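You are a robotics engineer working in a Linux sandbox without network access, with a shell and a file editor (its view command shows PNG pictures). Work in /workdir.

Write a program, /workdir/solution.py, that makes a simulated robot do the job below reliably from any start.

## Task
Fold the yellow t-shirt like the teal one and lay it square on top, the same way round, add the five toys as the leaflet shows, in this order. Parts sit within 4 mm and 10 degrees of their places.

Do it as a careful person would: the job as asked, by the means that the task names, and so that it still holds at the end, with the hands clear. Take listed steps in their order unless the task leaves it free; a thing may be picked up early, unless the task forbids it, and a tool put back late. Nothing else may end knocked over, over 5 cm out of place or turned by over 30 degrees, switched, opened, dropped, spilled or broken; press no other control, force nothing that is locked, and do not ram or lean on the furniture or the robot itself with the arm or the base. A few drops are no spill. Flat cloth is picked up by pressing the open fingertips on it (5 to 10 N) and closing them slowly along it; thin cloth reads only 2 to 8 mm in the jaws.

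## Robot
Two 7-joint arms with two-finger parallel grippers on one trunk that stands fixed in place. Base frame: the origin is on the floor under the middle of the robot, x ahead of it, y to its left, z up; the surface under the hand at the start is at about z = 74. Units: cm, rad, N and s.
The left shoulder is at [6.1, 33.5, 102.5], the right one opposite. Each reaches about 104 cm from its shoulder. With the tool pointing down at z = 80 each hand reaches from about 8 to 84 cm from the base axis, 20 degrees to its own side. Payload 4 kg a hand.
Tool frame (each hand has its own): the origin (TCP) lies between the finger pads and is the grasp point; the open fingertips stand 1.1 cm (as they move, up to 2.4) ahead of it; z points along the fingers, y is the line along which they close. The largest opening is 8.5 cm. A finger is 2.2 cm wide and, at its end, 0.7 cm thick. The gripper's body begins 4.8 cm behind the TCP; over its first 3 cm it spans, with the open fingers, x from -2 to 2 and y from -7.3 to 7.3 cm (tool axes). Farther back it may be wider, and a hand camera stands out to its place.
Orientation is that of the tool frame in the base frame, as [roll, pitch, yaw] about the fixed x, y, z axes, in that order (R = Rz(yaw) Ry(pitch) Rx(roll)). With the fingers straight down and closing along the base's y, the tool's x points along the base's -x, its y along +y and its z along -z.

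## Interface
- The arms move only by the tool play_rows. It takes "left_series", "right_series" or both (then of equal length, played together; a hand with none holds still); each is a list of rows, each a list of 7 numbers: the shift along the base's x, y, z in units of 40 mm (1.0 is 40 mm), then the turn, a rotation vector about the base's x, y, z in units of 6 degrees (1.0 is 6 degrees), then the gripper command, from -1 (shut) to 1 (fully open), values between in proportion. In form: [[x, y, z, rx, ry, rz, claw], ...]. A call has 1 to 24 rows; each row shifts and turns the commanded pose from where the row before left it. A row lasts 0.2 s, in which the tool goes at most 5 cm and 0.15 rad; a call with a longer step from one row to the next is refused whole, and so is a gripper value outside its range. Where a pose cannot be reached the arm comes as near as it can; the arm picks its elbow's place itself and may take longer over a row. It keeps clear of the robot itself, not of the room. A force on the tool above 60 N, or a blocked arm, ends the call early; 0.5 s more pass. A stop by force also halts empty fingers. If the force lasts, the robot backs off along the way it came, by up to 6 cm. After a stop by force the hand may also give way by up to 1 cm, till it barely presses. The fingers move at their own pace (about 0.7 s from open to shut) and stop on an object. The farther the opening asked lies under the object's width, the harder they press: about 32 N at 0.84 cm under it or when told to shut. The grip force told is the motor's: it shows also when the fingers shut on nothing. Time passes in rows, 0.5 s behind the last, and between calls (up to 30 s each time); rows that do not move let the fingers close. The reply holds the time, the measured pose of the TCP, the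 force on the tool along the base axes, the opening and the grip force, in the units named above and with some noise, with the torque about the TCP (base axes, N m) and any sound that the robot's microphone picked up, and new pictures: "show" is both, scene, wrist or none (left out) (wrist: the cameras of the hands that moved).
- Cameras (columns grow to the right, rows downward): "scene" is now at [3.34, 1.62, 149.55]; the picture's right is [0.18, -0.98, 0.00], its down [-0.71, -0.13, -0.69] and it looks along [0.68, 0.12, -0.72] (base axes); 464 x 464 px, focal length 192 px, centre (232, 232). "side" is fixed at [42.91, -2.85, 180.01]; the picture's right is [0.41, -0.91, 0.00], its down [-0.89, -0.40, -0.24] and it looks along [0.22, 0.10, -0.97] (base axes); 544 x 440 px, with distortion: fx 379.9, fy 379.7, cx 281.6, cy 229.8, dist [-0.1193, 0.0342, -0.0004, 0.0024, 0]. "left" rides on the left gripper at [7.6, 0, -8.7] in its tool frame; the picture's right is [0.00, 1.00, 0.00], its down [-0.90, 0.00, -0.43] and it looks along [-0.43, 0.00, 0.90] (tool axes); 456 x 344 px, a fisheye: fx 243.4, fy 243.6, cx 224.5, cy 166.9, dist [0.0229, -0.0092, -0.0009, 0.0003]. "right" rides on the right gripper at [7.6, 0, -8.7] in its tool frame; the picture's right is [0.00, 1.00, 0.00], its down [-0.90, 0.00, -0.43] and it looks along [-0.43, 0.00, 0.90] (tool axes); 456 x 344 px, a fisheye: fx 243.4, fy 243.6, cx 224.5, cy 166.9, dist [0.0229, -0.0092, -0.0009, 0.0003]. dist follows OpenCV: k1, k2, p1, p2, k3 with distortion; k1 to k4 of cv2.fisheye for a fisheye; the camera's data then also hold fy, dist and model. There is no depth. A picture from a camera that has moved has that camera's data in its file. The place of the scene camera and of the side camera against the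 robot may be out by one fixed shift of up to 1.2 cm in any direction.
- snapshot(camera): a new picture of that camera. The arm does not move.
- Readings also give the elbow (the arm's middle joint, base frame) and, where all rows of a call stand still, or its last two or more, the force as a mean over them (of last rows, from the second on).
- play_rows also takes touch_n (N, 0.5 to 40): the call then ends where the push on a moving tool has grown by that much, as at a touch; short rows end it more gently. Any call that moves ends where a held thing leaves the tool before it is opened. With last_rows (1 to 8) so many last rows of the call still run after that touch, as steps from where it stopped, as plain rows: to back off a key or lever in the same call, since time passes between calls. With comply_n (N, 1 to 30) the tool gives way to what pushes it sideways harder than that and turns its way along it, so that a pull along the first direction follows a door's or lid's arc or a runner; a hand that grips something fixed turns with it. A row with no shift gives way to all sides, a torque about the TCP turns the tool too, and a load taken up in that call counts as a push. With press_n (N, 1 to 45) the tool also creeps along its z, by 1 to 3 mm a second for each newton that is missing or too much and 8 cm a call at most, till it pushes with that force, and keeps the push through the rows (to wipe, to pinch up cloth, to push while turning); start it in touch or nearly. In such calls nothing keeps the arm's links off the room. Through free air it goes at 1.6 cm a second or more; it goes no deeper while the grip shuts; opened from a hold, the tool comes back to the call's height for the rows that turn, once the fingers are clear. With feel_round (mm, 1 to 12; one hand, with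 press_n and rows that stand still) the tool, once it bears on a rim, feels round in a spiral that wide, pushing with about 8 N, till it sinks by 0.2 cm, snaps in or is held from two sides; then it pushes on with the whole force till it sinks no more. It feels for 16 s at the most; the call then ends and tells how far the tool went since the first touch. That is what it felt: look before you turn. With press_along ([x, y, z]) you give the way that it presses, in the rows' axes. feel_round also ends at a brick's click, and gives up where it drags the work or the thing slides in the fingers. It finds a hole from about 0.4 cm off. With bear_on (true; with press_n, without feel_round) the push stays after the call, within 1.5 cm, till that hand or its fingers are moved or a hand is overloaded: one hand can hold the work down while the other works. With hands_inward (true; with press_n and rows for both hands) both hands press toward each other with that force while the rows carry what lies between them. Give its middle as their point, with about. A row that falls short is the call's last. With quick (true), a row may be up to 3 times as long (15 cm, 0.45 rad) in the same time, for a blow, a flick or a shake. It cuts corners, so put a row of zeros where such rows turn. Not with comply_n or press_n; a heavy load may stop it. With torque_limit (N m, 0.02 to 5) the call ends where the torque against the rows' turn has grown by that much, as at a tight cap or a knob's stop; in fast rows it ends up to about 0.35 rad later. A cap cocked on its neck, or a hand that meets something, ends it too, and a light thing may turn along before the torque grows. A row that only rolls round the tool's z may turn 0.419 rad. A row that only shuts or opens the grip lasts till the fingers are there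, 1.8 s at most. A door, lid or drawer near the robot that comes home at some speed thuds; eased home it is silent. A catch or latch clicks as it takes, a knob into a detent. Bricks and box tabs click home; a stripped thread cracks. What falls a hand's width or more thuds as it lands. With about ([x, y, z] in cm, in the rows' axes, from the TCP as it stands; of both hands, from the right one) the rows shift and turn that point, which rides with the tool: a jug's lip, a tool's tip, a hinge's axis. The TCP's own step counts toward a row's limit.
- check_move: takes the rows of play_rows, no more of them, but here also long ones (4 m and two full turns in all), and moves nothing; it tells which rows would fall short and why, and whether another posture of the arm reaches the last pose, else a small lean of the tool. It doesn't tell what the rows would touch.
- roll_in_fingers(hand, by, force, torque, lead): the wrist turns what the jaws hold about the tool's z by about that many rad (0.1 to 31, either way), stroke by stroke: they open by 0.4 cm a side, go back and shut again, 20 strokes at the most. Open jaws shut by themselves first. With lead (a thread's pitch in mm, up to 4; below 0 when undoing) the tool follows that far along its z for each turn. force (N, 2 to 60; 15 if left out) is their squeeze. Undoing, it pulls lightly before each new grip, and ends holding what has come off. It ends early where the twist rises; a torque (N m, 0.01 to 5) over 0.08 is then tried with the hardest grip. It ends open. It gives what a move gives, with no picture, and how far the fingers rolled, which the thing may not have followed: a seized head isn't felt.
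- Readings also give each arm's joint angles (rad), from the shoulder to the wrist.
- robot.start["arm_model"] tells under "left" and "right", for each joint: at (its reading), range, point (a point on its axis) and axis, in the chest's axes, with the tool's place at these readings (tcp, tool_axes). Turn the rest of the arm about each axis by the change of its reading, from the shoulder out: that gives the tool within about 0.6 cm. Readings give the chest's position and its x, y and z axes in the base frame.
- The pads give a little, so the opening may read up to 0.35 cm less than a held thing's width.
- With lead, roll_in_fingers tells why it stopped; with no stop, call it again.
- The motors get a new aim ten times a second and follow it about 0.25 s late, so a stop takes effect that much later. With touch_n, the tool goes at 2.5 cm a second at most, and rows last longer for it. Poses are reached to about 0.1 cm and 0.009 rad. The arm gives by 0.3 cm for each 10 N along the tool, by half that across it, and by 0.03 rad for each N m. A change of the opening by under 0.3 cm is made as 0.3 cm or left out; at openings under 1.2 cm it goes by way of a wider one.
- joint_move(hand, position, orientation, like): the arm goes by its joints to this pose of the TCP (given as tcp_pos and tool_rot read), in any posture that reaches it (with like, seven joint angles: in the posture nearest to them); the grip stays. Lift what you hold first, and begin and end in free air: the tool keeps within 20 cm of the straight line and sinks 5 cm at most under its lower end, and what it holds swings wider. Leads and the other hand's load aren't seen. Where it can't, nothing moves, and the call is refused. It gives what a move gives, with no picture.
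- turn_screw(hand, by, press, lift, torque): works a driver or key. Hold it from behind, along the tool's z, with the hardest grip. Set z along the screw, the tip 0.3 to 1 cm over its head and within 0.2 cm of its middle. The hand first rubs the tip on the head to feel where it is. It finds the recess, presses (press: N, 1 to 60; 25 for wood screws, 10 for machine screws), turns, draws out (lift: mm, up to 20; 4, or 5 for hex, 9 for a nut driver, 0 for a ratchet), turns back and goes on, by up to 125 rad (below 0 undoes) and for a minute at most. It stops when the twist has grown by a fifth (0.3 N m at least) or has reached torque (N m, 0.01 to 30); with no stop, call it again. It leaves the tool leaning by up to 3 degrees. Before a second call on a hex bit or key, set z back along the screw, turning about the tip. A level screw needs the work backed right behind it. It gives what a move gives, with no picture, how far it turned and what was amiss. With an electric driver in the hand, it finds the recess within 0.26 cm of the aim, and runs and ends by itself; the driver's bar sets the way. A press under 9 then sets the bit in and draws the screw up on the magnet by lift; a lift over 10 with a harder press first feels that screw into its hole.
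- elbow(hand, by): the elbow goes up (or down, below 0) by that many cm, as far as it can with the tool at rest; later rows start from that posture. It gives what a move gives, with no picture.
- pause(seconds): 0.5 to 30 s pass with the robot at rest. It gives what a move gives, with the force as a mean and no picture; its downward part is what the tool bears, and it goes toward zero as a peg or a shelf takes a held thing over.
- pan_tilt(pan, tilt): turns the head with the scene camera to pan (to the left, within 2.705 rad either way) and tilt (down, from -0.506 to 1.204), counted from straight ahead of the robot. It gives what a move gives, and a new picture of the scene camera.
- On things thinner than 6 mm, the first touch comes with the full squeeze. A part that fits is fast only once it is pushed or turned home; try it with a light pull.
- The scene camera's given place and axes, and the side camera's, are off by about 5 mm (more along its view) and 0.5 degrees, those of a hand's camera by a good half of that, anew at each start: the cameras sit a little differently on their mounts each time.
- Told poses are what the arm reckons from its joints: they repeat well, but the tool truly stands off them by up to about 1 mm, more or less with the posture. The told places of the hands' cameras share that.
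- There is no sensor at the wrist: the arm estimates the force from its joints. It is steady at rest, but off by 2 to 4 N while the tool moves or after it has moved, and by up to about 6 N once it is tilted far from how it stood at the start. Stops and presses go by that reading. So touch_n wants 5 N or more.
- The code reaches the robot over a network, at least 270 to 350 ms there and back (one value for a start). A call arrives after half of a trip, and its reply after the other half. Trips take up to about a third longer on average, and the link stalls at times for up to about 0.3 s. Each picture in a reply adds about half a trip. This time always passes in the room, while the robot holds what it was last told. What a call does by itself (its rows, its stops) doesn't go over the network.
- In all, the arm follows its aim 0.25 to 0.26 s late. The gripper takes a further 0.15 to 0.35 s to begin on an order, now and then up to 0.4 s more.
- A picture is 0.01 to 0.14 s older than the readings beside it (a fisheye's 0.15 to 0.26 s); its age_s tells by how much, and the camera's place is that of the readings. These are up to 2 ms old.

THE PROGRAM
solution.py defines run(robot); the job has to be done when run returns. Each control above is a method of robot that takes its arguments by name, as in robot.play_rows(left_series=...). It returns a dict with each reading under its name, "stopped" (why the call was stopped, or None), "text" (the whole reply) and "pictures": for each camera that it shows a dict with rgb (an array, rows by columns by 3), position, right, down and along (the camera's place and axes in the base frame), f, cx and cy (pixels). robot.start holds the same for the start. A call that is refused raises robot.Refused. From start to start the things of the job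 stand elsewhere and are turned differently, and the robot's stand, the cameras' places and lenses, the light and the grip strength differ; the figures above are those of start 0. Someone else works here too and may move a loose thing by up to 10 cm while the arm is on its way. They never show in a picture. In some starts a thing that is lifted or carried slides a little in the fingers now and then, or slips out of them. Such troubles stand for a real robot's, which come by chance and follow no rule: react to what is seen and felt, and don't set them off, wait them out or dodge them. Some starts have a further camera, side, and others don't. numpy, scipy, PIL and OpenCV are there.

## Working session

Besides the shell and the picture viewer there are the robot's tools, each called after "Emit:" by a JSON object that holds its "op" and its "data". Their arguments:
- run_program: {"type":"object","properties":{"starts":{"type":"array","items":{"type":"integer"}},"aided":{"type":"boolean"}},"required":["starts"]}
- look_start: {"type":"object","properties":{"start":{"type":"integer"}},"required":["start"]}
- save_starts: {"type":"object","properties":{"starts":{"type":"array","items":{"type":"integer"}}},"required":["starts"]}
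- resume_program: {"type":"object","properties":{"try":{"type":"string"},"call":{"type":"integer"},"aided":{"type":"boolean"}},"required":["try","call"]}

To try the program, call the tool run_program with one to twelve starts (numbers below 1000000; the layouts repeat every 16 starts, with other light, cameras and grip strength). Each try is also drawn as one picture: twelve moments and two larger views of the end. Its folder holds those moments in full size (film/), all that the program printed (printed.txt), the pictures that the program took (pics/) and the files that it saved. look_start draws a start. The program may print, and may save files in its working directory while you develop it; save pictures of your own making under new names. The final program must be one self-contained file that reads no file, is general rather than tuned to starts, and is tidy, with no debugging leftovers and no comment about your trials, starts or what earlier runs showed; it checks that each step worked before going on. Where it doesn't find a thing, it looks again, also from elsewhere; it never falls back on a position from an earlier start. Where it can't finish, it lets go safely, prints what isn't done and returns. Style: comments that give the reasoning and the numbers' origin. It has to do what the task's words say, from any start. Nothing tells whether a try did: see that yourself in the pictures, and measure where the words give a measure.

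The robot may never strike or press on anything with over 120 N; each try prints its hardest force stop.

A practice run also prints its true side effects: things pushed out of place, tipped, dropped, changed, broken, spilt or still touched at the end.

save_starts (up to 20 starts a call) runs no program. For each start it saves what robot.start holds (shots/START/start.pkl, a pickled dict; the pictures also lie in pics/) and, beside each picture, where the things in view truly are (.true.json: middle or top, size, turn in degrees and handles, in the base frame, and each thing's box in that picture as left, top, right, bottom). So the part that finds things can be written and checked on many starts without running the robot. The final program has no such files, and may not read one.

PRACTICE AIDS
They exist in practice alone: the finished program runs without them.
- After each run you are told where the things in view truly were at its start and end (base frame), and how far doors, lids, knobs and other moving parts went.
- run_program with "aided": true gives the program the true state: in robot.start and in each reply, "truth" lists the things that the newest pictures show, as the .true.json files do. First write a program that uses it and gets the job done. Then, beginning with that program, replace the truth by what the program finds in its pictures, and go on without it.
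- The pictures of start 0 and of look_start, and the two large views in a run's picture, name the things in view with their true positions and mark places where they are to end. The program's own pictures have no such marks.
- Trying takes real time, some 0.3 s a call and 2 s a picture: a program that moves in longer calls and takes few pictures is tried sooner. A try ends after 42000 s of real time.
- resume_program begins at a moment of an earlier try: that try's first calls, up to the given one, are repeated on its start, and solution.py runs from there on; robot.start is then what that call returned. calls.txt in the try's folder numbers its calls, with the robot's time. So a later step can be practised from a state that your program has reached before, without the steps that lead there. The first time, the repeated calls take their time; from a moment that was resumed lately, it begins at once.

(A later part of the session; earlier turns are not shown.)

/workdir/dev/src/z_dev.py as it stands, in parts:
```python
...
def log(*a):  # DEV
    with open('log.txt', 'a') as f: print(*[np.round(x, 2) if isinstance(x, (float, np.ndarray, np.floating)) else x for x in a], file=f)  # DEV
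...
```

Emit:
{"op": "run_program", "data": {"starts": [0,1,3,14,15,10,4,5,6,9,12,13], "aided": true}}

```text
start 0: the program ran to its end; ended at 242 s after 103 calls; force stops 0; side effects: none; picture: runs/015_start0/film.png
truly, at the start (base frame, cm): yellow t-shirt middle [77.9, 41.2, 74.2], its own corners (two of the hem, then the upper outer ends) [[54.2, 25.4, 74.2], [55.4, 58.7, 74.2], [90.2, 66.0, 74.3], [88.5, 15.6, 74.3]], the middle of its top edge [98.1, 40.5, 74.2], 100% lying open; bubble bottle middle [62.8, -26.8, 78.6], turned 46.0 degrees; kaleidoscope middle [76.6, -32.7, 79.2], turned 96.0 degrees; dough tub middle [51.0, -34.8, 77.3], turned 103.0 degrees; sidewalk chalk middle [72.3, -27.2, 78.5], turned -17.0 degrees; bead tube middle [64.9, -35.9, 77.9], turned -39.0 degrees; folded teal t-shirt middle [64.9, -2.3, 75.4], turned -90.0 degrees; gift tray middle [65.0, -5.5, 75.8], turned -90.0 degrees
truly, at the end (base frame, cm): yellow t-shirt middle [77.9, 41.2, 74.2], its own corners (two of the hem, then the upper outer ends) [[54.2, 25.4, 74.2], [55.4, 58.7, 74.2], [90.2, 66.0, 74.3], [88.5, 15.6, 74.3]], the middle of its top edge [98.1, 40.5, 74.2], 100% lying open; bubble bottle middle [53.8, -17.7, 79.0], turned 46.0 degrees; kaleidoscope middle [59.4, -17.6, 79.6], turned 96.0 degrees; dough tub middle [65.1, -17.8, 77.7], turned 102.0 degrees; sidewalk chalk middle [70.6, -17.7, 78.9], turned -17.0 degrees; bead tube middle [76.3, -17.6, 78.3], turned -39.0 degrees; gift tray middle [65.0, -5.5, 75.8], turned -90.0 degrees; folded teal t-shirt middle [64.9, -2.3, 75.4], turned -90.0 degrees; gift tray leaflet middle [97.6, -9.5, 87.3], turned -102.0 degrees
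DONE

start 1: the program ran to its end; ended at 318 s after 128 calls; force stops 0; side effects: none; picture: runs/015_start1/film.png
truly, at the start (base frame, cm): yellow t-shirt middle [68.3, 42.2, 74.2], its own corners (two of the hem, then the upper outer ends) [[48.4, 21.8, 74.2], [42.6, 54.6, 74.2], [75.2, 69.1, 74.3], [84.0, 19.4, 74.3]], the middle of its top edge [88.3, 45.8, 74.2], 100% lying open; bubble bottle middle [49.7, -26.0, 78.6], turned -110.0 degrees; kaleidoscope middle [56.4, -28.3, 79.2], turned 142.0 degrees; dough tub middle [55.9, -39.9, 77.3], turned -31.0 degrees; sidewalk chalk middle [44.0, -27.5, 78.5], turned -125.0 degrees; bead tube middle [39.0, -38.1, 77.9], turned -78.0 degrees; folded teal t-shirt middle [54.9, -2.3, 75.4], turned -90.0 degrees; gift tray middle [55.0, -5.5, 75.8], turned -90.0 degrees
truly, at the end (base frame, cm): yellow t-shirt middle [68.3, 42.2, 74.2], its own corners (two of the hem, then the upper outer ends) [[48.4, 21.8, 74.2], [42.6, 54.6, 74.2], [75.2, 69.1, 74.3], [84.0, 19.4, 74.3]], the middle of its top edge [88.3, 45.8, 74.2], 100% lying open; bubble bottle middle [42.3, -12.2, 79.0], turned -115.0 degrees; kaleidoscope middle [48.1, -12.4, 79.6], turned 134.0 degrees; dough tub middle [53.7, -12.9, 77.7], turned -34.0 degrees; sidewalk chalk middle [59.1, -13.2, 78.9], turned -129.0 degrees; bead tube middle [64.8, -13.8, 78.3], turned -83.0 degrees; gift tray middle [54.5, -0.7, 75.8], turned -94.0 degrees; folded teal t-shirt middle [54.6, 2.5, 75.4], turned -95.0 degrees; gift tray leaflet middle [87.0, -12.2, 87.3], turned -101.0 degrees
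DONE

start 3: the program ran to its end; ended at 233 s after 103 calls; force stops 0; side effects: none; picture: runs/015_start3/film.png
truly, at the start (base frame, cm): yellow t-shirt middle [67.3, 39.9, 74.2], its own corners (two of the hem, then the upper outer ends) [[45.5, 21.4, 74.2], [42.9, 54.6, 74.2], [76.8, 65.9, 74.3], [80.7, 15.6, 74.3]], the middle of its top edge [87.5, 41.5, 74.2], 100% lying open; bubble bottle middle [60.3, -37.1, 78.6], turned 83.0 degrees; kaleidoscope middle [53.8, -25.4, 79.2], turned -126.0 degrees; dough tub middle [47.9, -36.4, 77.3], turned -126.0 degrees; sidewalk chalk middle [60.3, -25.9, 78.5], turned -13.0 degrees; bead tube middle [43.6, -27.5, 77.9], turned -107.0 degrees; folded teal t-shirt middle [54.9, -2.3, 75.4], turned -90.0 degrees; smoke stack middle [74.0, -64.5, 75.5], turned -90.0 degrees; gift tray middle [55.0, -5.5, 75.8], turned -90.0 degrees; engine boiler middle [67.0, -71.8, 76.7], turned -84.0 degrees; engine cab middle [75.0, -72.5, 76.3], turned -98.0 degrees
truly, at the end (base frame, cm): yellow t-shirt middle [67.3, 39.9, 74.2], its own corners (two of the hem, then the upper outer ends) [[45.5, 21.4, 74.2], [42.9, 54.6, 74.2], [76.8, 65.9, 74.3], [80.7, 15.6, 74.3]], the middle of its top edge [87.5, 41.5, 74.2], 100% lying open; bubble bottle middle [43.8, -17.8, 79.0], turned 82.0 degrees; kaleidoscope middle [49.5, -17.8, 79.6], turned -127.0 degrees; dough tub middle [55.2, -17.9, 77.7], turned -126.0 degrees; sidewalk chalk middle [60.5, -17.9, 78.9], turned -11.0 degrees; bead tube middle [66.3, -18.0, 78.3], turned -107.0 degrees; gift tray middle [55.1, -5.5, 75.8], turned -90.0 degrees; folded teal t-shirt middle [54.9, -2.4, 75.4], turned -90.0 degrees; gift tray leaflet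 middle [92.8, -10.5, 87.3], turned -88.0 degrees
DONE

start 14: the program ran to its end; ended at 254 s after 107 calls; force stops 0; side effects: none; picture: runs/015_start14/film.png
truly, at the start (base frame, cm): yellow t-shirt middle [58.8, 33.3, 74.2], its own corners (two of the hem, then the upper outer ends) [[38.1, 13.7, 74.2], [33.6, 46.6, 74.2], [66.7, 59.9, 74.3], [73.6, 9.9, 74.3]], the middle of its top edge [78.9, 36.1, 74.2], 100% lying open; bubble bottle middle [58.5, -50.2, 78.6], turned -57.0 degrees; kaleidoscope middle [61.1, -36.0, 79.2], turned -2.0 degrees; dough tub middle [41.4, -36.5, 77.3], turned 140.0 degrees; sidewalk chalk middle [34.9, -37.6, 78.5], turned 15.0 degrees; bead tube middle [50.1, -44.8, 77.9], turned 120.0 degrees; folded teal t-shirt middle [49.9, -12.3, 75.4], turned -90.0 degrees; smoke stack middle [69.0, -74.5, 75.5], turned -90.0 degrees; gift tray middle [50.0, -15.5, 75.8], turned -90.0 degrees; engine boiler middle [62.0, -81.8, 76.7], turned -84.0 degrees; gift tray leaflet middle [82.6, -24.2, 87.3], turned -99.0 degrees; engine cab middle [70.0, -82.5, 76.3], turned -98.0 degrees
truly, at the end (base frame, cm): yellow t-shirt middle [58.8, 33.3, 74.2], its own corners (two of the hem, then the upper outer ends) [[38.1, 13.7, 74.2], [33.6, 46.6, 74.2], [66.7, 59.9, 74.3], [73.6, 9.9, 74.3]], the middle of its top edge [78.9, 36.1, 74.2], 100% lying open; bubble bottle middle [38.7, -27.8, 79.0], turned -60.0 degrees; kaleidoscope middle [44.4, -27.8, 79.6], turned -1.0 degrees; dough tub middle [50.1, -27.9, 77.7], turned 125.0 degrees; sidewalk chalk middle [55.7, -27.7, 78.9], turned 0.0 degrees; bead tube middle [61.3, -27.9, 78.3], turned 120.0 degrees; gift tray middle [50.0, -15.5, 75.8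], turned -90.0 degrees; folded teal t-shirt middle [49.9, -12.3, 75.4], turned -90.0 degrees; gift tray leaflet middle [82.6, -24.2, 87.3], turned -99.0 degrees
DONE

start 15: the program ran to its end; ended at 210 s after 84 calls; force stops 0; side effects: none; picture: runs/015_start15/film.png
truly, at the start (base frame, cm): yellow t-shirt middle [64.4, 29.7, 74.2], its own corners (two of the hem, then the upper outer ends) [[43.2, 10.6, 74.2], [39.6, 43.7, 74.2], [73.1, 56.0, 74.3], [78.5, 5.9, 74.3]], the middle of its top edge [84.6, 31.9, 74.2], 100% lying open; bubble bottle middle [48.7, -44.6, 78.6], turned 177.0 degrees; kaleidoscope middle [68.2, -49.3, 79.2], turned 10.0 degrees; dough tub middle [41.5, -48.0, 77.3], turned 76.0 degrees; sidewalk chalk middle [71.7, -43.6, 78.5], turned 67.0 degrees; bead tube middle [57.5, -47.8, 77.9], turned -150.0 degrees; folded teal t-shirt middle [54.9, -17.3, 75.4], turned -90.0 degrees; gift tray middle [55.0, -20.5, 75.8], turned -90.0 degrees
truly, at the end (base frame, cm): yellow t-shirt middle [64.4, 29.7, 74.2], its own corners (two of the hem, then the upper outer ends) [[43.2, 10.6, 74.2], [39.6, 43.7, 74.2], [73.1, 56.0, 74.3], [78.5, 5.9, 74.3]], the middle of its top edge [84.6, 31.9, 74.2], 100% lying open; bubble bottle middle [43.8, -32.7, 79.0], turned 177.0 degrees; kaleidoscope middle [49.5, -32.7, 79.6], turned 9.0 degrees; dough tub middle [58.7, -47.7, 85.1], turned -152.0 degrees; sidewalk chalk middle [71.7, -43.6, 78.5], turned 67.0 degrees; bead tube middle [59.3, -48.5, 77.9], turned -133.0 degrees; gift tray middle [55.0, -20.5, 75.8], turned -90.0 degrees; folded teal t-shirt middle [54.9, -17.3, 75.4], turned -90.0 degrees; gift tray leaflet middle [88.1, -30.3, 87.3],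 turned -82.0 degrees
FAILED a move fell short (out of reach)

start 10: the program ran to its end; ended at 251 s after 105 calls; force stops 0; side effects: none; picture: runs/015_start10/film.png
truly, at the start (base frame, cm): yellow t-shirt middle [65.6, 34.9, 74.2], its own corners (two of the hem, then the upper outer ends) [[44.0, 16.2, 74.2], [41.1, 49.4, 74.2], [74.8, 61.0, 74.3], [79.2, 10.7, 74.3]], the middle of its top edge [85.8, 36.6, 74.2], 100% lying open; bubble bottle middle [43.9, -43.9, 78.6], turned 7.0 degrees; kaleidoscope middle [59.9, -39.1, 79.2], turned -76.0 degrees; dough tub middle [69.2, -39.3, 77.3], turned -31.0 degrees; sidewalk chalk middle [49.1, -33.2, 78.5], turned -129.0 degrees; bead tube middle [55.1, -31.6, 77.9], turned -43.0 degrees; smoke stack middle [74.0, -69.5, 75.5], turned -90.0 degrees; engine boiler middle [67.0, -76.8, 76.7], turned -84.0 degrees; folded teal t-shirt middle [54.9, -7.3, 75.4], turned -90.0 degrees; engine cab middle [75.0, -77.5, 76.3], turned -98.0 degrees; gift tray middle [55.0, -10.5, 75.8], turned -90.0 degrees
truly, at the end (base frame, cm): yellow t-shirt middle [65.6, 34.9, 74.2], its own corners (two of the hem, then the upper outer ends) [[44.0, 16.2, 74.2], [41.1, 49.4, 74.2], [74.8, 61.0, 74.3], [79.2, 10.7, 74.3]], the middle of its top edge [85.8, 36.6, 74.2], 100% lying open; bubble bottle middle [43.2, -23.1, 79.0], turned 5.0 degrees; kaleidoscope middle [48.9, -23.3, 79.6], turned -78.0 degrees; dough tub middle [54.4, -23.2, 77.7], turned 11.0 degrees; sidewalk chalk middle [60.1, -23.6, 78.9], turned -130.0 degrees; bead tube middle [65.8, -23.8, 78.3], turned -44.0 degrees; gift tray middle [54.9, -11.0, 75.8], turned -92.0 degrees; folded teal t-shirt middle [54.8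, -7.9, 75.4], turned -92.0 degrees; gift tray leaflet middle [91.8, -18.4, 87.3], turned -95.0 degrees
DONE

start 4: the program ran to its end; ended at 436 s after 195 calls; force stops 0; side effects: none; picture: runs/015_start4/film.png
truly, at the start (base frame, cm): yellow t-shirt middle [65.6, 42.5, 74.2], its own corners (two of the hem, then the upper outer ends) [[42.8, 25.4, 74.2], [42.1, 58.6, 74.2], [76.5, 68.0, 74.3], [77.7, 17.6, 74.3]], the middle of its top edge [85.9, 43.0, 74.2], 100% lying open; bubble bottle middle [55.7, -39.6, 78.6], turned -25.0 degrees; kaleidoscope middle [64.1, -25.6, 79.2], turned 54.0 degrees; dough tub middle [46.0, -35.2, 77.3], turned 38.0 degrees; sidewalk chalk middle [70.8, -31.2, 78.5], turned 23.0 degrees; bead tube middle [55.1, -27.9, 77.9], turned 155.0 degrees; folded teal t-shirt middle [54.9, -2.3, 75.4], turned -90.0 degrees; gift tray middle [55.0, -5.5, 75.8], turned -90.0 degrees
truly, at the end (base frame, cm): yellow t-shirt middle [65.6, 42.5, 74.2], its own corners (two of the hem, then the upper outer ends) [[42.8, 25.4, 74.2], [42.1, 58.6, 74.2], [76.5, 68.0, 74.3], [77.7, 17.6, 74.3]], the middle of its top edge [85.9, 43.0, 74.2], 100% lying open; bubble bottle middle [43.7, -17.8, 79.0], turned 170.0 degrees; kaleidoscope middle [49.4, -17.8, 79.6], turned 54.0 degrees; dough tub middle [55.0, -17.8, 77.7], turned 38.0 degrees; sidewalk chalk middle [68.1, -31.1, 78.5], turned 20.0 degrees; bead tube middle [55.1, -27.9, 77.9], turned 155.0 degrees; gift tray middle [55.0, -5.5, 75.8], turned -90.0 degrees; gift tray leaflet middle [90.3, -8.2, 87.3], turned -85.0 degrees; folded teal t-shirt middle [54.9, -2.3, 75.4], turned -90.0 degrees; smoke stack middle [74.0, -64.5, 75.5], turned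 -90.0 degrees; engine boiler middle [67.0, -71.8, 76.7], turned -84.0 degrees; engine cab middle [75.0, -72.5, 76.3], turned -98.0 degrees; blue wagon middle [84.0, -71.9, 75.5], turned -94.0 degrees
FAILED a move fell short (out of reach)

start 5: the program ran to its end; ended at 155 s after 63 calls; force stops 0; side effects: none; picture: runs/015_start5/film.png
truly, at the start (base frame, cm): yellow t-shirt middle [72.8, 36.1, 74.2], its own corners (two of the hem, then the upper outer ends) [[50.2, 18.8, 74.2], [49.1, 52.0, 74.2], [83.5, 61.7, 74.3], [85.1, 11.3, 74.3]], the middle of its top edge [93.1, 36.8, 74.2], 100% lying open; bubble bottle middle [75.5, -45.8, 78.6], turned 70.0 degrees; kaleidoscope middle [46.2, -46.8, 79.2], turned 7.0 degrees; dough tub middle [58.5, -46.2, 77.3], turned 87.0 degrees; sidewalk chalk middle [54.5, -39.2, 78.5], turned -77.0 degrees; bead tube middle [73.0, -38.0, 77.9], turned 54.0 degrees; folded teal t-shirt middle [59.9, -12.3, 75.4], turned -90.0 degrees; gift tray middle [60.0, -15.5, 75.8], turned -90.0 degrees
truly, at the end (base frame, cm): yellow t-shirt middle [72.8, 36.1, 74.2], its own corners (two of the hem, then the upper outer ends) [[50.2, 18.8, 74.2], [49.1, 52.0, 74.2], [83.5, 61.7, 74.3], [85.1, 11.3, 74.3]], the middle of its top edge [93.1, 36.8, 74.2], 100% lying open; bubble bottle middle [48.8, -27.7, 79.0], turned 116.0 degrees; kaleidoscope middle [50.1, -46.4, 75.5], turned 92.0 degrees; dough tub middle [58.5, -46.2, 77.3], turned 87.0 degrees; sidewalk chalk middle [54.5, -39.2, 78.5], turned -77.0 degrees; bead tube middle [73.0, -38.0, 77.9], turned 54.0 degrees; gift tray middle [60.0, -15.5, 75.8], turned -90.0 degrees; folded teal t-shirt middle [59.9, -12.3, 75.4],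 turned -90.0 degrees; smoke stack middle [79.0, -74.5, 75.5], turned -90.0 degrees; engine boiler middle [72.0, -81.8, 76.7], turned -84.0 degrees; gift tray leaflet middle [90.3, -21.0, 87.3], turned -92.0 degrees
FAILED a move fell short (out of reach)

start 6: the program ran to its end; ended at 786 s after 325 calls; force stops 0; side effects: none; picture: runs/015_start6/film.png
truly, at the start (base frame, cm): yellow t-shirt middle [72.9, 40.0, 74.2], its own corners (two of the hem, then the upper outer ends) [[53.6, 19.0, 74.2], [46.9, 51.6, 74.2], [79.0, 67.0, 74.3], [89.2, 17.5, 74.3]], the middle of its top edge [92.7, 44.0, 74.2], 100% lying open; bubble bottle middle [69.4, -32.5, 78.6], turned -29.0 degrees; kaleidoscope middle [54.0, -36.0, 79.2], turned 122.0 degrees; dough tub middle [45.6, -32.4, 77.3], turned -59.0 degrees; sidewalk chalk middle [61.5, -30.1, 78.5], turned -133.0 degrees; bead tube middle [66.4, -40.9, 77.9], turned -54.0 degrees; gift tray middle [60.0, -10.5, 75.8], turned -90.0 degrees; folded teal t-shirt middle [59.9, -7.3, 75.4], turned -90.0 degrees; gift tray leaflet middle [89.8, -19.9, 87.3], turned -84.0 degrees
truly, at the end (base frame, cm): yellow t-shirt middle [72.9, 40.0, 74.2], its own corners (two of the hem, then the upper outer ends) [[53.6, 19.0, 74.2], [46.9, 51.6, 74.2], [79.0, 67.0, 74.3], [89.2, 17.5, 74.3]], the middle of its top edge [92.7, 44.0, 74.2], 100% lying open; bubble bottle middle [48.7, -22.7, 79.0], turned -29.0 degrees; kaleidoscope middle [54.6, -29.7, 77.5], turned -139.0 degrees; dough tub middle [45.6, -32.4, 77.3], turned -59.0 degrees; sidewalk chalk middle [61.5, -30.1, 78.5], turned -133.0 degrees; bead tube middle [66.4, -40.9, 77.9], turned -54.0 degrees; gift tray middle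 [60.0, -10.5, 75.8], turned -90.0 degrees; folded teal t-shirt middle [59.9, -7.3, 75.4], turned -90.0 degrees; gift tray leaflet middle [89.8, -19.9, 87.3], turned -84.0 degrees; smoke stack middle [79.0, -69.5, 75.5], turned -90.0 degrees
FAILED the kaleidoscope would not go into its hole

start 9: the program ran to its end; ended at 127 s after 50 calls; force stops 0; side effects: none; picture: runs/015_start9/film.png
truly, at the start (base frame, cm): yellow t-shirt middle [73.8, 36.0, 74.2], its own corners (two of the hem, then the upper outer ends) [[50.2, 20.0, 74.2], [51.1, 53.3, 74.2], [86.0, 60.9, 74.3], [84.5, 10.5, 74.3]], the middle of its top edge [94.1, 35.4, 74.2], 100% lying open; bubble bottle middle [50.0, -30.4, 78.6], turned 4.0 degrees; kaleidoscope middle [59.1, -33.3, 79.2], turned 80.0 degrees; dough tub middle [64.9, -41.5, 77.3], turned -106.0 degrees; sidewalk chalk middle [72.1, -37.7, 78.5], turned -121.0 degrees; bead tube middle [79.3, -43.6, 77.9], turned -14.0 degrees; folded teal t-shirt middle [59.9, -7.3, 75.4], turned -90.0 degrees; gift tray middle [60.0, -10.5, 75.8], turned -90.0 degrees
truly, at the end (base frame, cm): 
FAILED a move fell short (out of reach)

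start 12: the program ran to its end; ended at 217 s after 85 calls; force stops 0; side effects: none; picture: runs/015_start12/film.png
truly, at the start (base frame, cm): yellow t-shirt middle [56.4, 43.8, 74.2], its own corners (two of the hem, then the upper outer ends) [[32.2, 28.7, 74.2], [34.4, 61.9, 74.2], [69.5, 68.2, 74.3], [66.2, 17.9, 74.3]], the middle of its top edge [76.6, 42.4, 74.2], 100% lying open; bubble bottle middle [36.9, -30.4, 78.6], turned 52.0 degrees; kaleidoscope middle [43.7, -30.7, 79.2], turned -13.0 degrees; dough tub middle [63.3, -26.4, 77.3], turned -156.0 degrees; sidewalk chalk middle [59.1, -33.3, 78.5], turned 97.0 degrees; bead tube middle [53.4, -26.1, 77.9], turned -117.0 degrees; folded teal t-shirt middle [49.9, -2.3, 75.4], turned -90.0 degrees; gift tray middle [50.0, -5.5, 75.8], turned -90.0 degrees
truly, at the end (base frame, cm): yellow t-shirt middle [56.4, 43.8, 74.2], its own corners (two of the hem, then the upper outer ends) [[32.2, 28.7, 74.2], [34.4, 61.9, 74.2], [69.5, 68.2, 74.3], [66.2, 17.9, 74.3]], the middle of its top edge [76.6, 42.4, 74.2], 100% lying open; bubble bottle middle [40.7, -18.7, 79.0], turned 51.0 degrees; kaleidoscope middle [45.9, -18.7, 79.7], turned -12.0 degrees; dough tub middle [51.0, -18.8, 78.7], turned -146.0 degrees; sidewalk chalk middle [59.1, -33.3, 78.5], turned 97.0 degrees; bead tube middle [53.4, -26.1, 77.9], turned -117.0 degrees; gift tray middle [52.0, -6.4, 75.8], turned -91.0 degrees; folded teal t-shirt middle [51.9, -3.2, 75.4], turned -91.0 degrees; gift tray leaflet middle [83.8, -14.6, 87.3], turned -102.0 degrees
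FAILED a move fell short (out of reach)

start 13: the program ran to its end; ended at 387 s after 169 calls; force stops 0; side effects: gift chalk on the floor; picture: runs/015_start13/film.png
truly, at the start (base frame, cm): yellow t-shirt middle [59.9, 46.6, 74.2], its own corners (two of the hem, then the upper outer ends) [[37.0, 29.6, 74.2], [36.5, 62.9, 74.2], [71.0, 72.0, 74.3], [71.7, 21.6, 74.3]], the middle of its top edge [80.2, 46.9, 74.2], 100% lying open; bubble bottle middle [72.1, -35.1, 78.6], turned -16.0 degrees; kaleidoscope middle [52.8, -26.3, 79.2], turned -175.0 degrees; dough tub middle [38.7, -28.2, 77.3], turned -15.0 degrees; sidewalk chalk middle [35.4, -34.0, 78.5], turned 68.0 degrees; bead tube middle [59.8, -30.8, 77.9], turned 9.0 degrees; folded teal t-shirt middle [49.9, 2.7, 75.4], turned -90.0 degrees; gift tray middle [50.0, -0.5, 75.8], turned -90.0 degrees; gift tray leaflet middle [82.0, -7.7, 87.3], turned -108.0 degrees
truly, at the end (base frame, cm): yellow t-shirt middle [59.9, 46.6, 74.2], its own corners (two of the hem, then the upper outer ends) [[37.0, 29.6, 74.2], [36.5, 62.9, 74.2], [71.0, 72.0, 74.3], [71.7, 21.6, 74.3]], the middle of its top edge [80.2, 46.9, 74.2], 100% lying open; bubble bottle middle [38.7, -12.6, 79.0], turned -26.0 degrees; kaleidoscope middle [44.5, -12.7, 79.6], turned -172.0 degrees; dough tub middle [49.8, -12.7, 77.7], turned -68.0 degrees; sidewalk chalk middle [20.5, -36.2, 1.2], turned 35.0 degrees; bead tube middle [59.8, -30.8, 77.9], turned 9.0 degrees; engine boiler middle [62.0, -66.8, 76.7], turned -84.0 degrees; smoke stack middle [69.0, -59.5, 75.5], turned -90.0 degrees; engine cab middle [70.0, -67.5, 76.3], turned -98.0 degrees; blue wagon middle [79.0, -66.9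, 75.5], turned -94.0 degrees; purple wagon middle [75.5, -81.4, 75.5], turned -87.0 degrees; orange wagon middle [84.5, -82.9, 75.5], turned -92.0 degrees
FAILED the chalk is not to be found
```

```bash
cd /workdir; cat > dev/tl.sh <<'E'
#!/bin/bash
# tl.sh RUN_DIR : compact toy log
grep -v "^  pose\|seated\|^block\|^locate\|^pile\|  aim" $1/log.txt | awk '/TRUTH/{ if (prev ~ /^  close|^  way/) print; prev=$0; next} {print; prev=$0}' | sed -E "s/ l \[[^]]*\] [0-9.]+ [0-9.]+ r/ r/; s/real=[0-9]+//; s/stopped stopped in row ([0-9]+) \(right hand\): the force on the tool changed.*/touch/; s/'centre': //; s/'foot_top_z': //" | grep -v "^  touch" | cut -c1-${2:-170}
E
chmod +x dev/tl.sh; echo == 15; dev/tl.sh runs/015_start15 330 | tail -22; echo == 1; dev/tl.sh runs/015_start1 | head -48
```

```text
== 15
  in 0.18 t=72.6  r [ 43.6 -32.7  82.2] 3.13 13.4
  close kaleidoscope [ 67.91 -49.28  79.25] [0. 0. 1.] 0.73
   TRUTH  kaleidoscope {[68.2, -49.3, 79.2], 'yaw': 10.0, 'tilt': 0, [74.0, 84.5]}
  grasp [ 67.91 -49.28  83.  ] [180. -15.   0.] 0.0
  grip t=105.1  r [ 67.9 -49.2  82.9] 2.87 17.4
  way 0.07 [ 67.92 -49.19  88.09] [ 52.8  -39.78  88.09] [ 49.23 -32.77  88.09]
   TRUTH  kaleidoscope {[49.6, -32.8, 84.5], 'yaw': 10.0, 'tilt': 1, [79.2, 89.7]}
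  in 0.20 t=113.2  r [ 49.3 -32.7  83.3] 2.87 17.2
  close dough tub [ 41.22 -47.95  77.3 ] [0. 0. 1.] 0.7
   TRUTH  dough tub {[41.5, -48.0, 77.3], 'yaw': 76.0, 'tilt': 0, [74.0, 80.6]}
  grasp [ 41.22 -47.95  79.9 ] [180. -15.   0.] 0.0
  grip t=145.6  r [ 41.2 -47.9  79.9] 3.97 17.1
  way 0.06 [ 41.25 -47.89  85.07] [ 52.83 -39.76  85.07] [ 54.87 -32.77  85.07]
  stopped stopped in row 10 (right hand): the held thing left the tool; the commanded pose is now the measured one
  close dough tub [ 49.19 -48.71  76.  ] [ 0.57 -0.82  0.  ] 0.72
   TRUTH  dough tub {[49.3, -48.6, 76.0], 'yaw': -145.0, 'tilt': 90, [73.4, 78.6]}
  grasp [ 50.87 -51.17  76.82] [180.    25.   -55.49] 1.09
  grip t=187.1  r [ 50.8 -51.2  77. ] 4.0 16.6
  way 0.3 [ 50.81 -51.19  89.26] [ 49.78 -44.7   89.26] [ 58.07 -47.05  89.26]
  stood t=194.4  r [ 58.1 -47.2  88.1] 3.97 16.6
  short ['right hand out of reach, approached as far as the arm can: row 18 (row 18: joint 7 at its end (1 is at the shoulder); short by 0.4 cm and 0.052 rad)'] [{'right': array([ 52.1, -53.3,  95.1])}, {'right': array([ 53.8, -30.6,  95.1])}]
failed t=209.0  r [ 53.4 -34.6  95.1] 8.32 0.0
== 1
calibrate [-0.12  0.22 -0.48] [0.8  0.73 0.77] [ 55.18 -17.8   73.95  55.17 -17.8   74.01  55.18 -17.79  74.05] [-0.08, 0.05, -0.1]
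  close bubble bottle [ 49.92 -25.97  78.6 ] [0. 0. 1.] 0.75
   TRUTH  bubble bottle {[49.7, -26.0, 78.6], 'yaw': -110.0, 'tilt': 0, [74.0, 83.2]}
  grasp [ 49.92 -25.97  81.7 ] [180. -15.   0.] 0.0
  grip t=65.8  r [ 49.9 -26.   81.7] 3.13 13.3
  way 0.04 [ 49.92 -25.96  86.93] [ 47.16 -24.81  86.93] [ 43.97 -17.8   86.93]
   TRUTH  bubble bottle {[43.8, -17.8, 83.8], 'yaw': -111.0, 'tilt': 0, [79.2, 88.4]}
  in 0.19 t=72.2  r [ 44.  -17.7  82.1] 3.15 13.3
  close kaleidoscope [ 56.55 -28.28  79.25] [0. 0. 1.] 0.84
   TRUTH  kaleidoscope {[56.4, -28.3, 79.2], 'yaw': 142.0, 'tilt': 0, [74.0, 84.5]}
  grasp [ 56.55 -28.28  83.  ] [180. -15.   0.] 0.0
  grip t=102.2  r [ 56.6 -28.3  82.9] 2.88 16.1
  way 0.05 [ 56.55 -28.34  88.11] [ 53.16 -24.76  88.11] [ 49.56 -17.76  88.11]
   TRUTH  kaleidoscope {[49.4, -18.1, 80.7], 'yaw': 140.0, 'tilt': 3, [75.3, 86.0]}
  in 3.62 t=107.4  r [ 49.5 -17.8  86.7] 2.73 15.7
  in 3.42 t=126.1  r [ 49.9 -18.4  86.5] 2.75 16.3
  in 3.25 t=144.9  r [ 49.5 -17.9  86.4] 2.75 16.4
  way 0.03 [ 49.49 -18.    91.6 ] [ 50.16 -24.76  91.6 ] [ 51.16 -27.76  91.6 ]
  stood t=152.6  r [ 51.2 -27.8  86.4] 2.75 16.5
  close kaleidoscope [ 51.19 -27.93  79.25] [0. 0. 1.] 0.83
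   TRUTH  kaleidoscope {[51.0, -27.9, 79.2], 'yaw': 139.0, 'tilt': 0, [74.0, 84.5]}
  grasp [ 51.19 -27.93  83.  ] [180. -15.   0.] 0.0
  grip t=181.4  r [ 51.2 -28.1  83.1] 2.88 15.6
  way 0.05 [ 51.23 -28.07  88.29] [ 48.18 -19.53  88.29] [ 48.17 -12.51  88.29]
   TRUTH  kaleidoscope {[48.0, -12.5, 84.4], 'yaw': 134.0, 'tilt': 1, [79.2, 89.7]}
  in 0.17 t=187.8  r [ 48.2 -12.4  83.5] 2.88 16.4
  close dough tub [ 56.03 -39.93  77.3 ] [0. 0. 1.] 0.8
   TRUTH  dough tub {[55.9, -39.9, 77.3], 'yaw': -31.0, 'tilt': 0, [74.0, 80.6]}
  grasp [ 56.03 -39.93  79.9 ] [180. -15.   0.] 0.0
  grip t=220.0  r [ 56.1 -40.   79.9] 3.97 16.3
  way 0.08 [ 56.08 -39.95  85.11] [ 54.17 -19.99  85.11] [ 53.78 -12.94  85.11]
   TRUTH  dough tub {[53.6, -13.0, 82.5], 'yaw': -35.0, 'tilt': 0, [79.2, 85.8]}
  in 0.17 t=227.5  r [ 53.8 -12.9  80.3] 3.97 15.7
  close chalk [ 44.24 -27.57  78.5 ] [0. 0. 1.] 0.84
   TRUTH  sidewalk chalk {[44.0, -27.5, 78.5], 'yaw': -125.0, 'tilt': 0, [74.0, 83.0]}
  grasp [ 44.24 -27.57  81.5 ] [180. -15.   0.] 0.0
  grip t=256.7  r [ 44.3 -27.6  81.5] 2.35 17.5
  way 0.07 [ 44.29 -27.63  86.66] [ 57.15 -20.19  86.66] [ 59.35 -13.34  86.66]
   TRUTH  sidewalk chalk {[59.0, -13.4, 83.7], 'yaw': -130.0, 'tilt': 1, [79.2, 88.2]}
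  in 0.19 t=263.5  r [ 59.3 -13.3  81.8] 2.35 17.8
  close bead tube [ 39.13 -38.2   77.9 ] [0. 0. 1.] 0.71
   TRUTH  bead tube {[39.0, -38.1, 77.9], 'yaw': -78.0, 'tilt': 0, [74.0, 81.8]}
  grasp [ 39.13 -38.2   80.3 ] [180. -15.   0.] 0.0
  grip t=292.6  r [ 39.2 -38.2  80.4] 3.49 18.8
  way 0.09 [ 39.23 -38.23  85.59] [ 63.13 -20.68  85.59] [ 64.99 -13.81  85.59]
   TRUTH  bead tube {[64.7, -13.8, 83.0], 'yaw': -83.0, 'tilt': 1, [79.1, 86.9]}
  in 0.22 t=300.9  r [ 65.  -13.8  80.8] 3.49 18.6
DONE t=317.6  r [ 48.8 -12.5  91.9] 8.48 0.1
```

```bash
cd /workdir; for s in 13 5 9; do echo == $s; dev/tl.sh runs/015_start$s 300 | grep -v "^  way\|^calib"; done
```

```text
== 13
  close bubble bottle [ 72.01 -35.11  78.6 ] [0. 0. 1.] 0.74
   TRUTH  bubble bottle {[72.1, -35.1, 78.6], 'yaw': -16.0, 'tilt': 0, [74.0, 83.2]}
  grasp [ 72.01 -35.11  81.7 ] [180. -15.  15.] 2.52
  grip t=71.3  r [ 72.  -35.1  81.7] 3.07 22.9
  SABOTAGE drop
  close bubble bottle [ 71.98 -35.1   78.6 ] [0. 0. 1.] 0.73
   TRUTH  bubble bottle {[72.1, -35.1, 78.6], 'yaw': -10.0, 'tilt': 0, [74.0, 83.2]}
  grasp [ 71.98 -35.1   81.7 ] [180. -15.  15.] 2.42
  grip t=106.9  r [ 72.  -35.1  81.7] 3.07 20.5
   TRUTH  bubble bottle {[38.7, -12.6, 90.8], 'yaw': -26.0, 'tilt': 0, [86.2, 95.4]}
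  in 0.17 t=119.2  r [ 38.6 -12.7  82.1] 3.07 21.0
  close kaleidoscope [ 52.57 -26.25  79.25] [0. 0. 1.] 0.84
   TRUTH  kaleidoscope {[52.8, -26.3, 79.2], 'yaw': -175.0, 'tilt': 0, [74.0, 84.5]}
  grasp [ 52.57 -26.25  83.  ] [180. -15.   0.] 0.0
  grip t=151.1  r [ 52.6 -26.2  83. ] 2.89 25.6
  SABOTAGE drop
  close kaleidoscope [ 52.89 -26.44  79.25] [0. 0. 1.] 0.84
   TRUTH  kaleidoscope {[53.1, -26.5, 79.2], 'yaw': -172.0, 'tilt': 0, [74.0, 84.5]}
  grasp [ 52.89 -26.44  83.  ] [180. -15.   0.] 0.0
  grip t=185.2  r [ 52.9 -26.3  83. ] 2.89 25.3
   TRUTH  kaleidoscope {[44.5, -12.7, 84.5], 'yaw': -171.0, 'tilt': 1, [79.2, 89.7]}
  in 0.18 t=192.0  r [ 44.4 -12.7  83.4] 2.89 25.6
  close dough tub [ 38.46 -28.21  77.3 ] [0. 0. 1.] 0.75
   TRUTH  dough tub {[38.7, -28.2, 77.3], 'yaw': -15.0, 'tilt': 0, [74.0, 80.6]}
  grasp [ 38.46 -28.21  79.9 ] [180. -15.  15.] 0.0
  grip t=223.4  r [ 38.5 -28.2  79.8] 3.96 28.8
  SABOTAGE drop
  close dough tub [ 38.35 -28.32  77.3 ] [0. 0. 1.] 0.75
   TRUTH  dough tub {[38.6, -28.4, 77.3], 'yaw': -9.0, 'tilt': 0, [74.0, 80.6]}
  grasp [ 38.35 -28.32  79.9 ] [180. -15.  15.] 0.0
  grip t=257.0  r [ 38.4 -28.3  79.8] 3.51 0.0
  close dough tub [ 39.97 -20.8   77.3 ] [0. 0. 1.] 0.79
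   TRUTH  dough tub {[40.1, -20.9, 77.3], 'yaw': -9.0, 'tilt': 0, [74.0, 80.6]}
  grasp [ 39.97 -20.8   79.9 ] [-180.  -15.   60.] 0.0
  grip t=289.3  r [ 40.  -20.8  79.9] 4.0 25.8
   TRUTH  dough tub {[49.8, -12.7, 82.5], 'yaw': -69.0, 'tilt': 0, [79.2, 85.8]}
  in 0.18 t=296.7  r [ 49.9 -12.7  80.3] 4.0 26.1
  close chalk [ 35.23 -33.99  78.5 ] [0. 0. 1.] 0.88
   TRUTH  sidewalk chalk {[35.4, -34.0, 78.5], 'yaw': 68.0, 'tilt': 0, [74.0, 83.0]}
  grasp [ 35.23 -33.99  81.5 ] [180. -15. -30.] 0.0
  grip t=336.6  r [ 35.2 -34.   81.5] 2.37 20.9
  SABOTAGE drop
failed t=385.6  r [ 56.7 -62.8 102.9] 8.51 0.0
== 5
  close bubble bottle [ 75.59 -45.89  78.6 ] [0. 0. 1.] 0.68
   TRUTH  bubble bottle {[75.5, -45.8, 78.6], 'yaw': 70.0, 'tilt': 0, [74.0, 83.2]}
  grasp [ 75.59 -45.89  81.7 ] [180. -15. -45.] 0.0
  grip t=67.3  r [ 75.7 -45.9  81.8] 3.08 16.9
   TRUTH  bubble bottle {[48.8, -27.7, 83.7], 'yaw': 115.0, 'tilt': 0, [79.1, 88.4]}
  in 0.21 t=75.8  r [ 49.  -27.8  82.2] 3.08 17.0
  close kaleidoscope [ 46.26 -46.76  79.25] [0. 0. 1.] 0.81
   TRUTH  kaleidoscope {[46.2, -46.8, 79.2], 'yaw': 7.0, 'tilt': 0, [74.0, 84.5]}
  grasp [ 46.26 -46.76  83.  ] [180. -15.   0.] 0.0
  grip t=105.2  r [ 46.2 -46.7  83. ] 2.88 20.8
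  SABOTAGE topple
  close kaleidoscope [ 50.38 -46.47  75.45] [1.   0.03 0.  ] 0.83
   TRUTH  kaleidoscope {[50.1, -46.4, 75.5], 'yaw': 92.0, 'tilt': 90, [73.9, 77.0]}
  grasp [ 55.06 -46.32  76.56] [-180.    -40.   -178.17] 3.87
  short ['right hand out of reach, approached as far as the arm can: row 5 (row 5: joint 6 at its end (1 is at the shoulder); short by 0.3 cm and 0.105 rad)'] [{'right': array([ 55. , -46.4,  89. ])}, {'right': array([ 57.5, -48.4,  95.1])}]
failed t=153.8  r [ 55.  -46.4  89.1] 5.67 0.1
== 9
  close bubble bottle [ 50.18 -30.31  78.6 ] [0. 0. 1.] 0.73
   TRUTH  bubble bottle {[50.0, -30.4, 78.6], 'yaw': 4.0, 'tilt': 0, [74.0, 83.2]}
  grasp [ 50.18 -30.31  81.7 ] [180. -15.   0.] 0.0
  grip t=66.3  r [ 50.2 -30.3  81.7] 3.12 14.0
  SABOTAGE rim
  close bubble bottle [ 48.82 -27.77  79.56] [-0.08  0.73 -0.68] 0.64
   TRUTH  bubble bottle {[50.0, -30.4, 78.6], 'yaw': 4.0, 'tilt': 0, [74.0, 83.2]}
  grasp [ 48.79 -24.24  77.56] [109.23 -74.65 -27.92] 13.41
  short ['right hand out of reach, approached as far as the arm can: row 16 (row 16: joint 7 at its end (1 is at the shoulder); short by 0.4 cm and 0.052 rad)'] [{'right': array([ 57.7, -43.4,  95.1])}, {'right': array([ 59.2, -20.7,  95.1])}]
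failed t=125.9  r [ 58.7 -26.8  95.2] 8.47 0.1
```

```bash
cd /workdir; for s in 0 3 14 10; do echo == $s; grep -E "^  in |^  grip|stood|left the" runs/015_start$s/log.txt | sed -E "s/ l \[[^]]*\] [0-9.]+ [0-9.]+ r \[[^]]*\]//; s/real=[0-9]+//; s/t=[0-9.]+//" | cut -c1-50 | tr -s ' ' | tr '\n' '|'; echo; done; echo; grep -hE -B4 "^  in [34]" runs/014_start{0,1,15}/log.txt | grep -E "^  in [34]|grip" | sed -E "s/ l \[[^]]*\] [0-9.]+ [0-9.]+ r//" | cut -c1-80
```

```text
== 0
 grip 3.12 12.8| in 0.20 3.12 12.8| grip 2.88 18.8| in 0.19 2.88 18.6| grip 3.96 18.1| in 0.21 3.96 18.4| grip 2.35 17.3| in 0.20 2.35 18.0| grip 3.48 18.1| in 0.18 3.48 18.6|
== 3
 grip 3.08 19.5| in 0.21 3.08 19.5| grip 2.92 23.0| in 0.21 2.89 22.3| grip 4.02 20.2| in 0.18 4.02 20.0| grip 2.38 20.7| in 0.49 2.38 20.2| grip 3.47 22.8| in 0.21 3.47 22.7|
== 14
 grip 3.13 13.1| in 0.18 3.13 13.2| grip 2.89 18.0| in 0.17 2.89 18.2| grip 4.01 18.5| in 0.17 4.01 18.1| grip 2.35 18.4| in 0.21 2.35 18.1| grip 3.47 17.6| in 0.24 3.47 17.9|
== 10
 grip 3.1 18.8| in 0.19 3.1 19.2| grip 2.88 19.9| in 0.22 2.88 19.8| grip 3.96 19.8| in 2.68 3.96 19.6| in 0.17 3.96 19.7| grip 2.38 19.8| in 0.20 2.38 19.4| grip 3.49 20.1| in 0.19 3.49 19.9|

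  in 4.41 t=419.9 real=1045 [ 54.  -17.3  84.8] 3.08 10.9
  in 4.05 t=438.7 real=1115 [ 54.4 -17.9  84.4] 3.12 13.2
  in 3.37 t=457.6 real=1205 [ 54.7 -18.3  83.8] 3.12 12.3
  in 3.62 t=369.5 real=944 [ 44.2 -17.9  84. ] 3.09 15.4
  in 3.42 t=388.3 real=1015 [ 43.9 -18.4  83.8] 3.13 14.8
  in 3.17 t=407.0 real=1094 [ 43.5 -18.4  83.5] 3.13 14.4
  in 4.62 t=543.7 real=1572 [ 50.9 -28.   85. ] 3.04 11.5
  in 4.40 t=562.5 real=1671 [ 50.9 -28.5  84.8] 3.09 12.1
  in 4.26 t=581.2 real=1766 [ 50.5 -29.1  84.6] 3.13 14.1
  in 4.64 t=116.2 real=284 [ 43.6 -32.8  85.2] 3.04 12.6
  in 4.15 t=135.1 real=347 [ 44.  -32.3  84.7] 3.07 15.5
  in 3.63 t=153.8 real=408 [ 44.4 -32.4  84.2] 3.13 15.1
```

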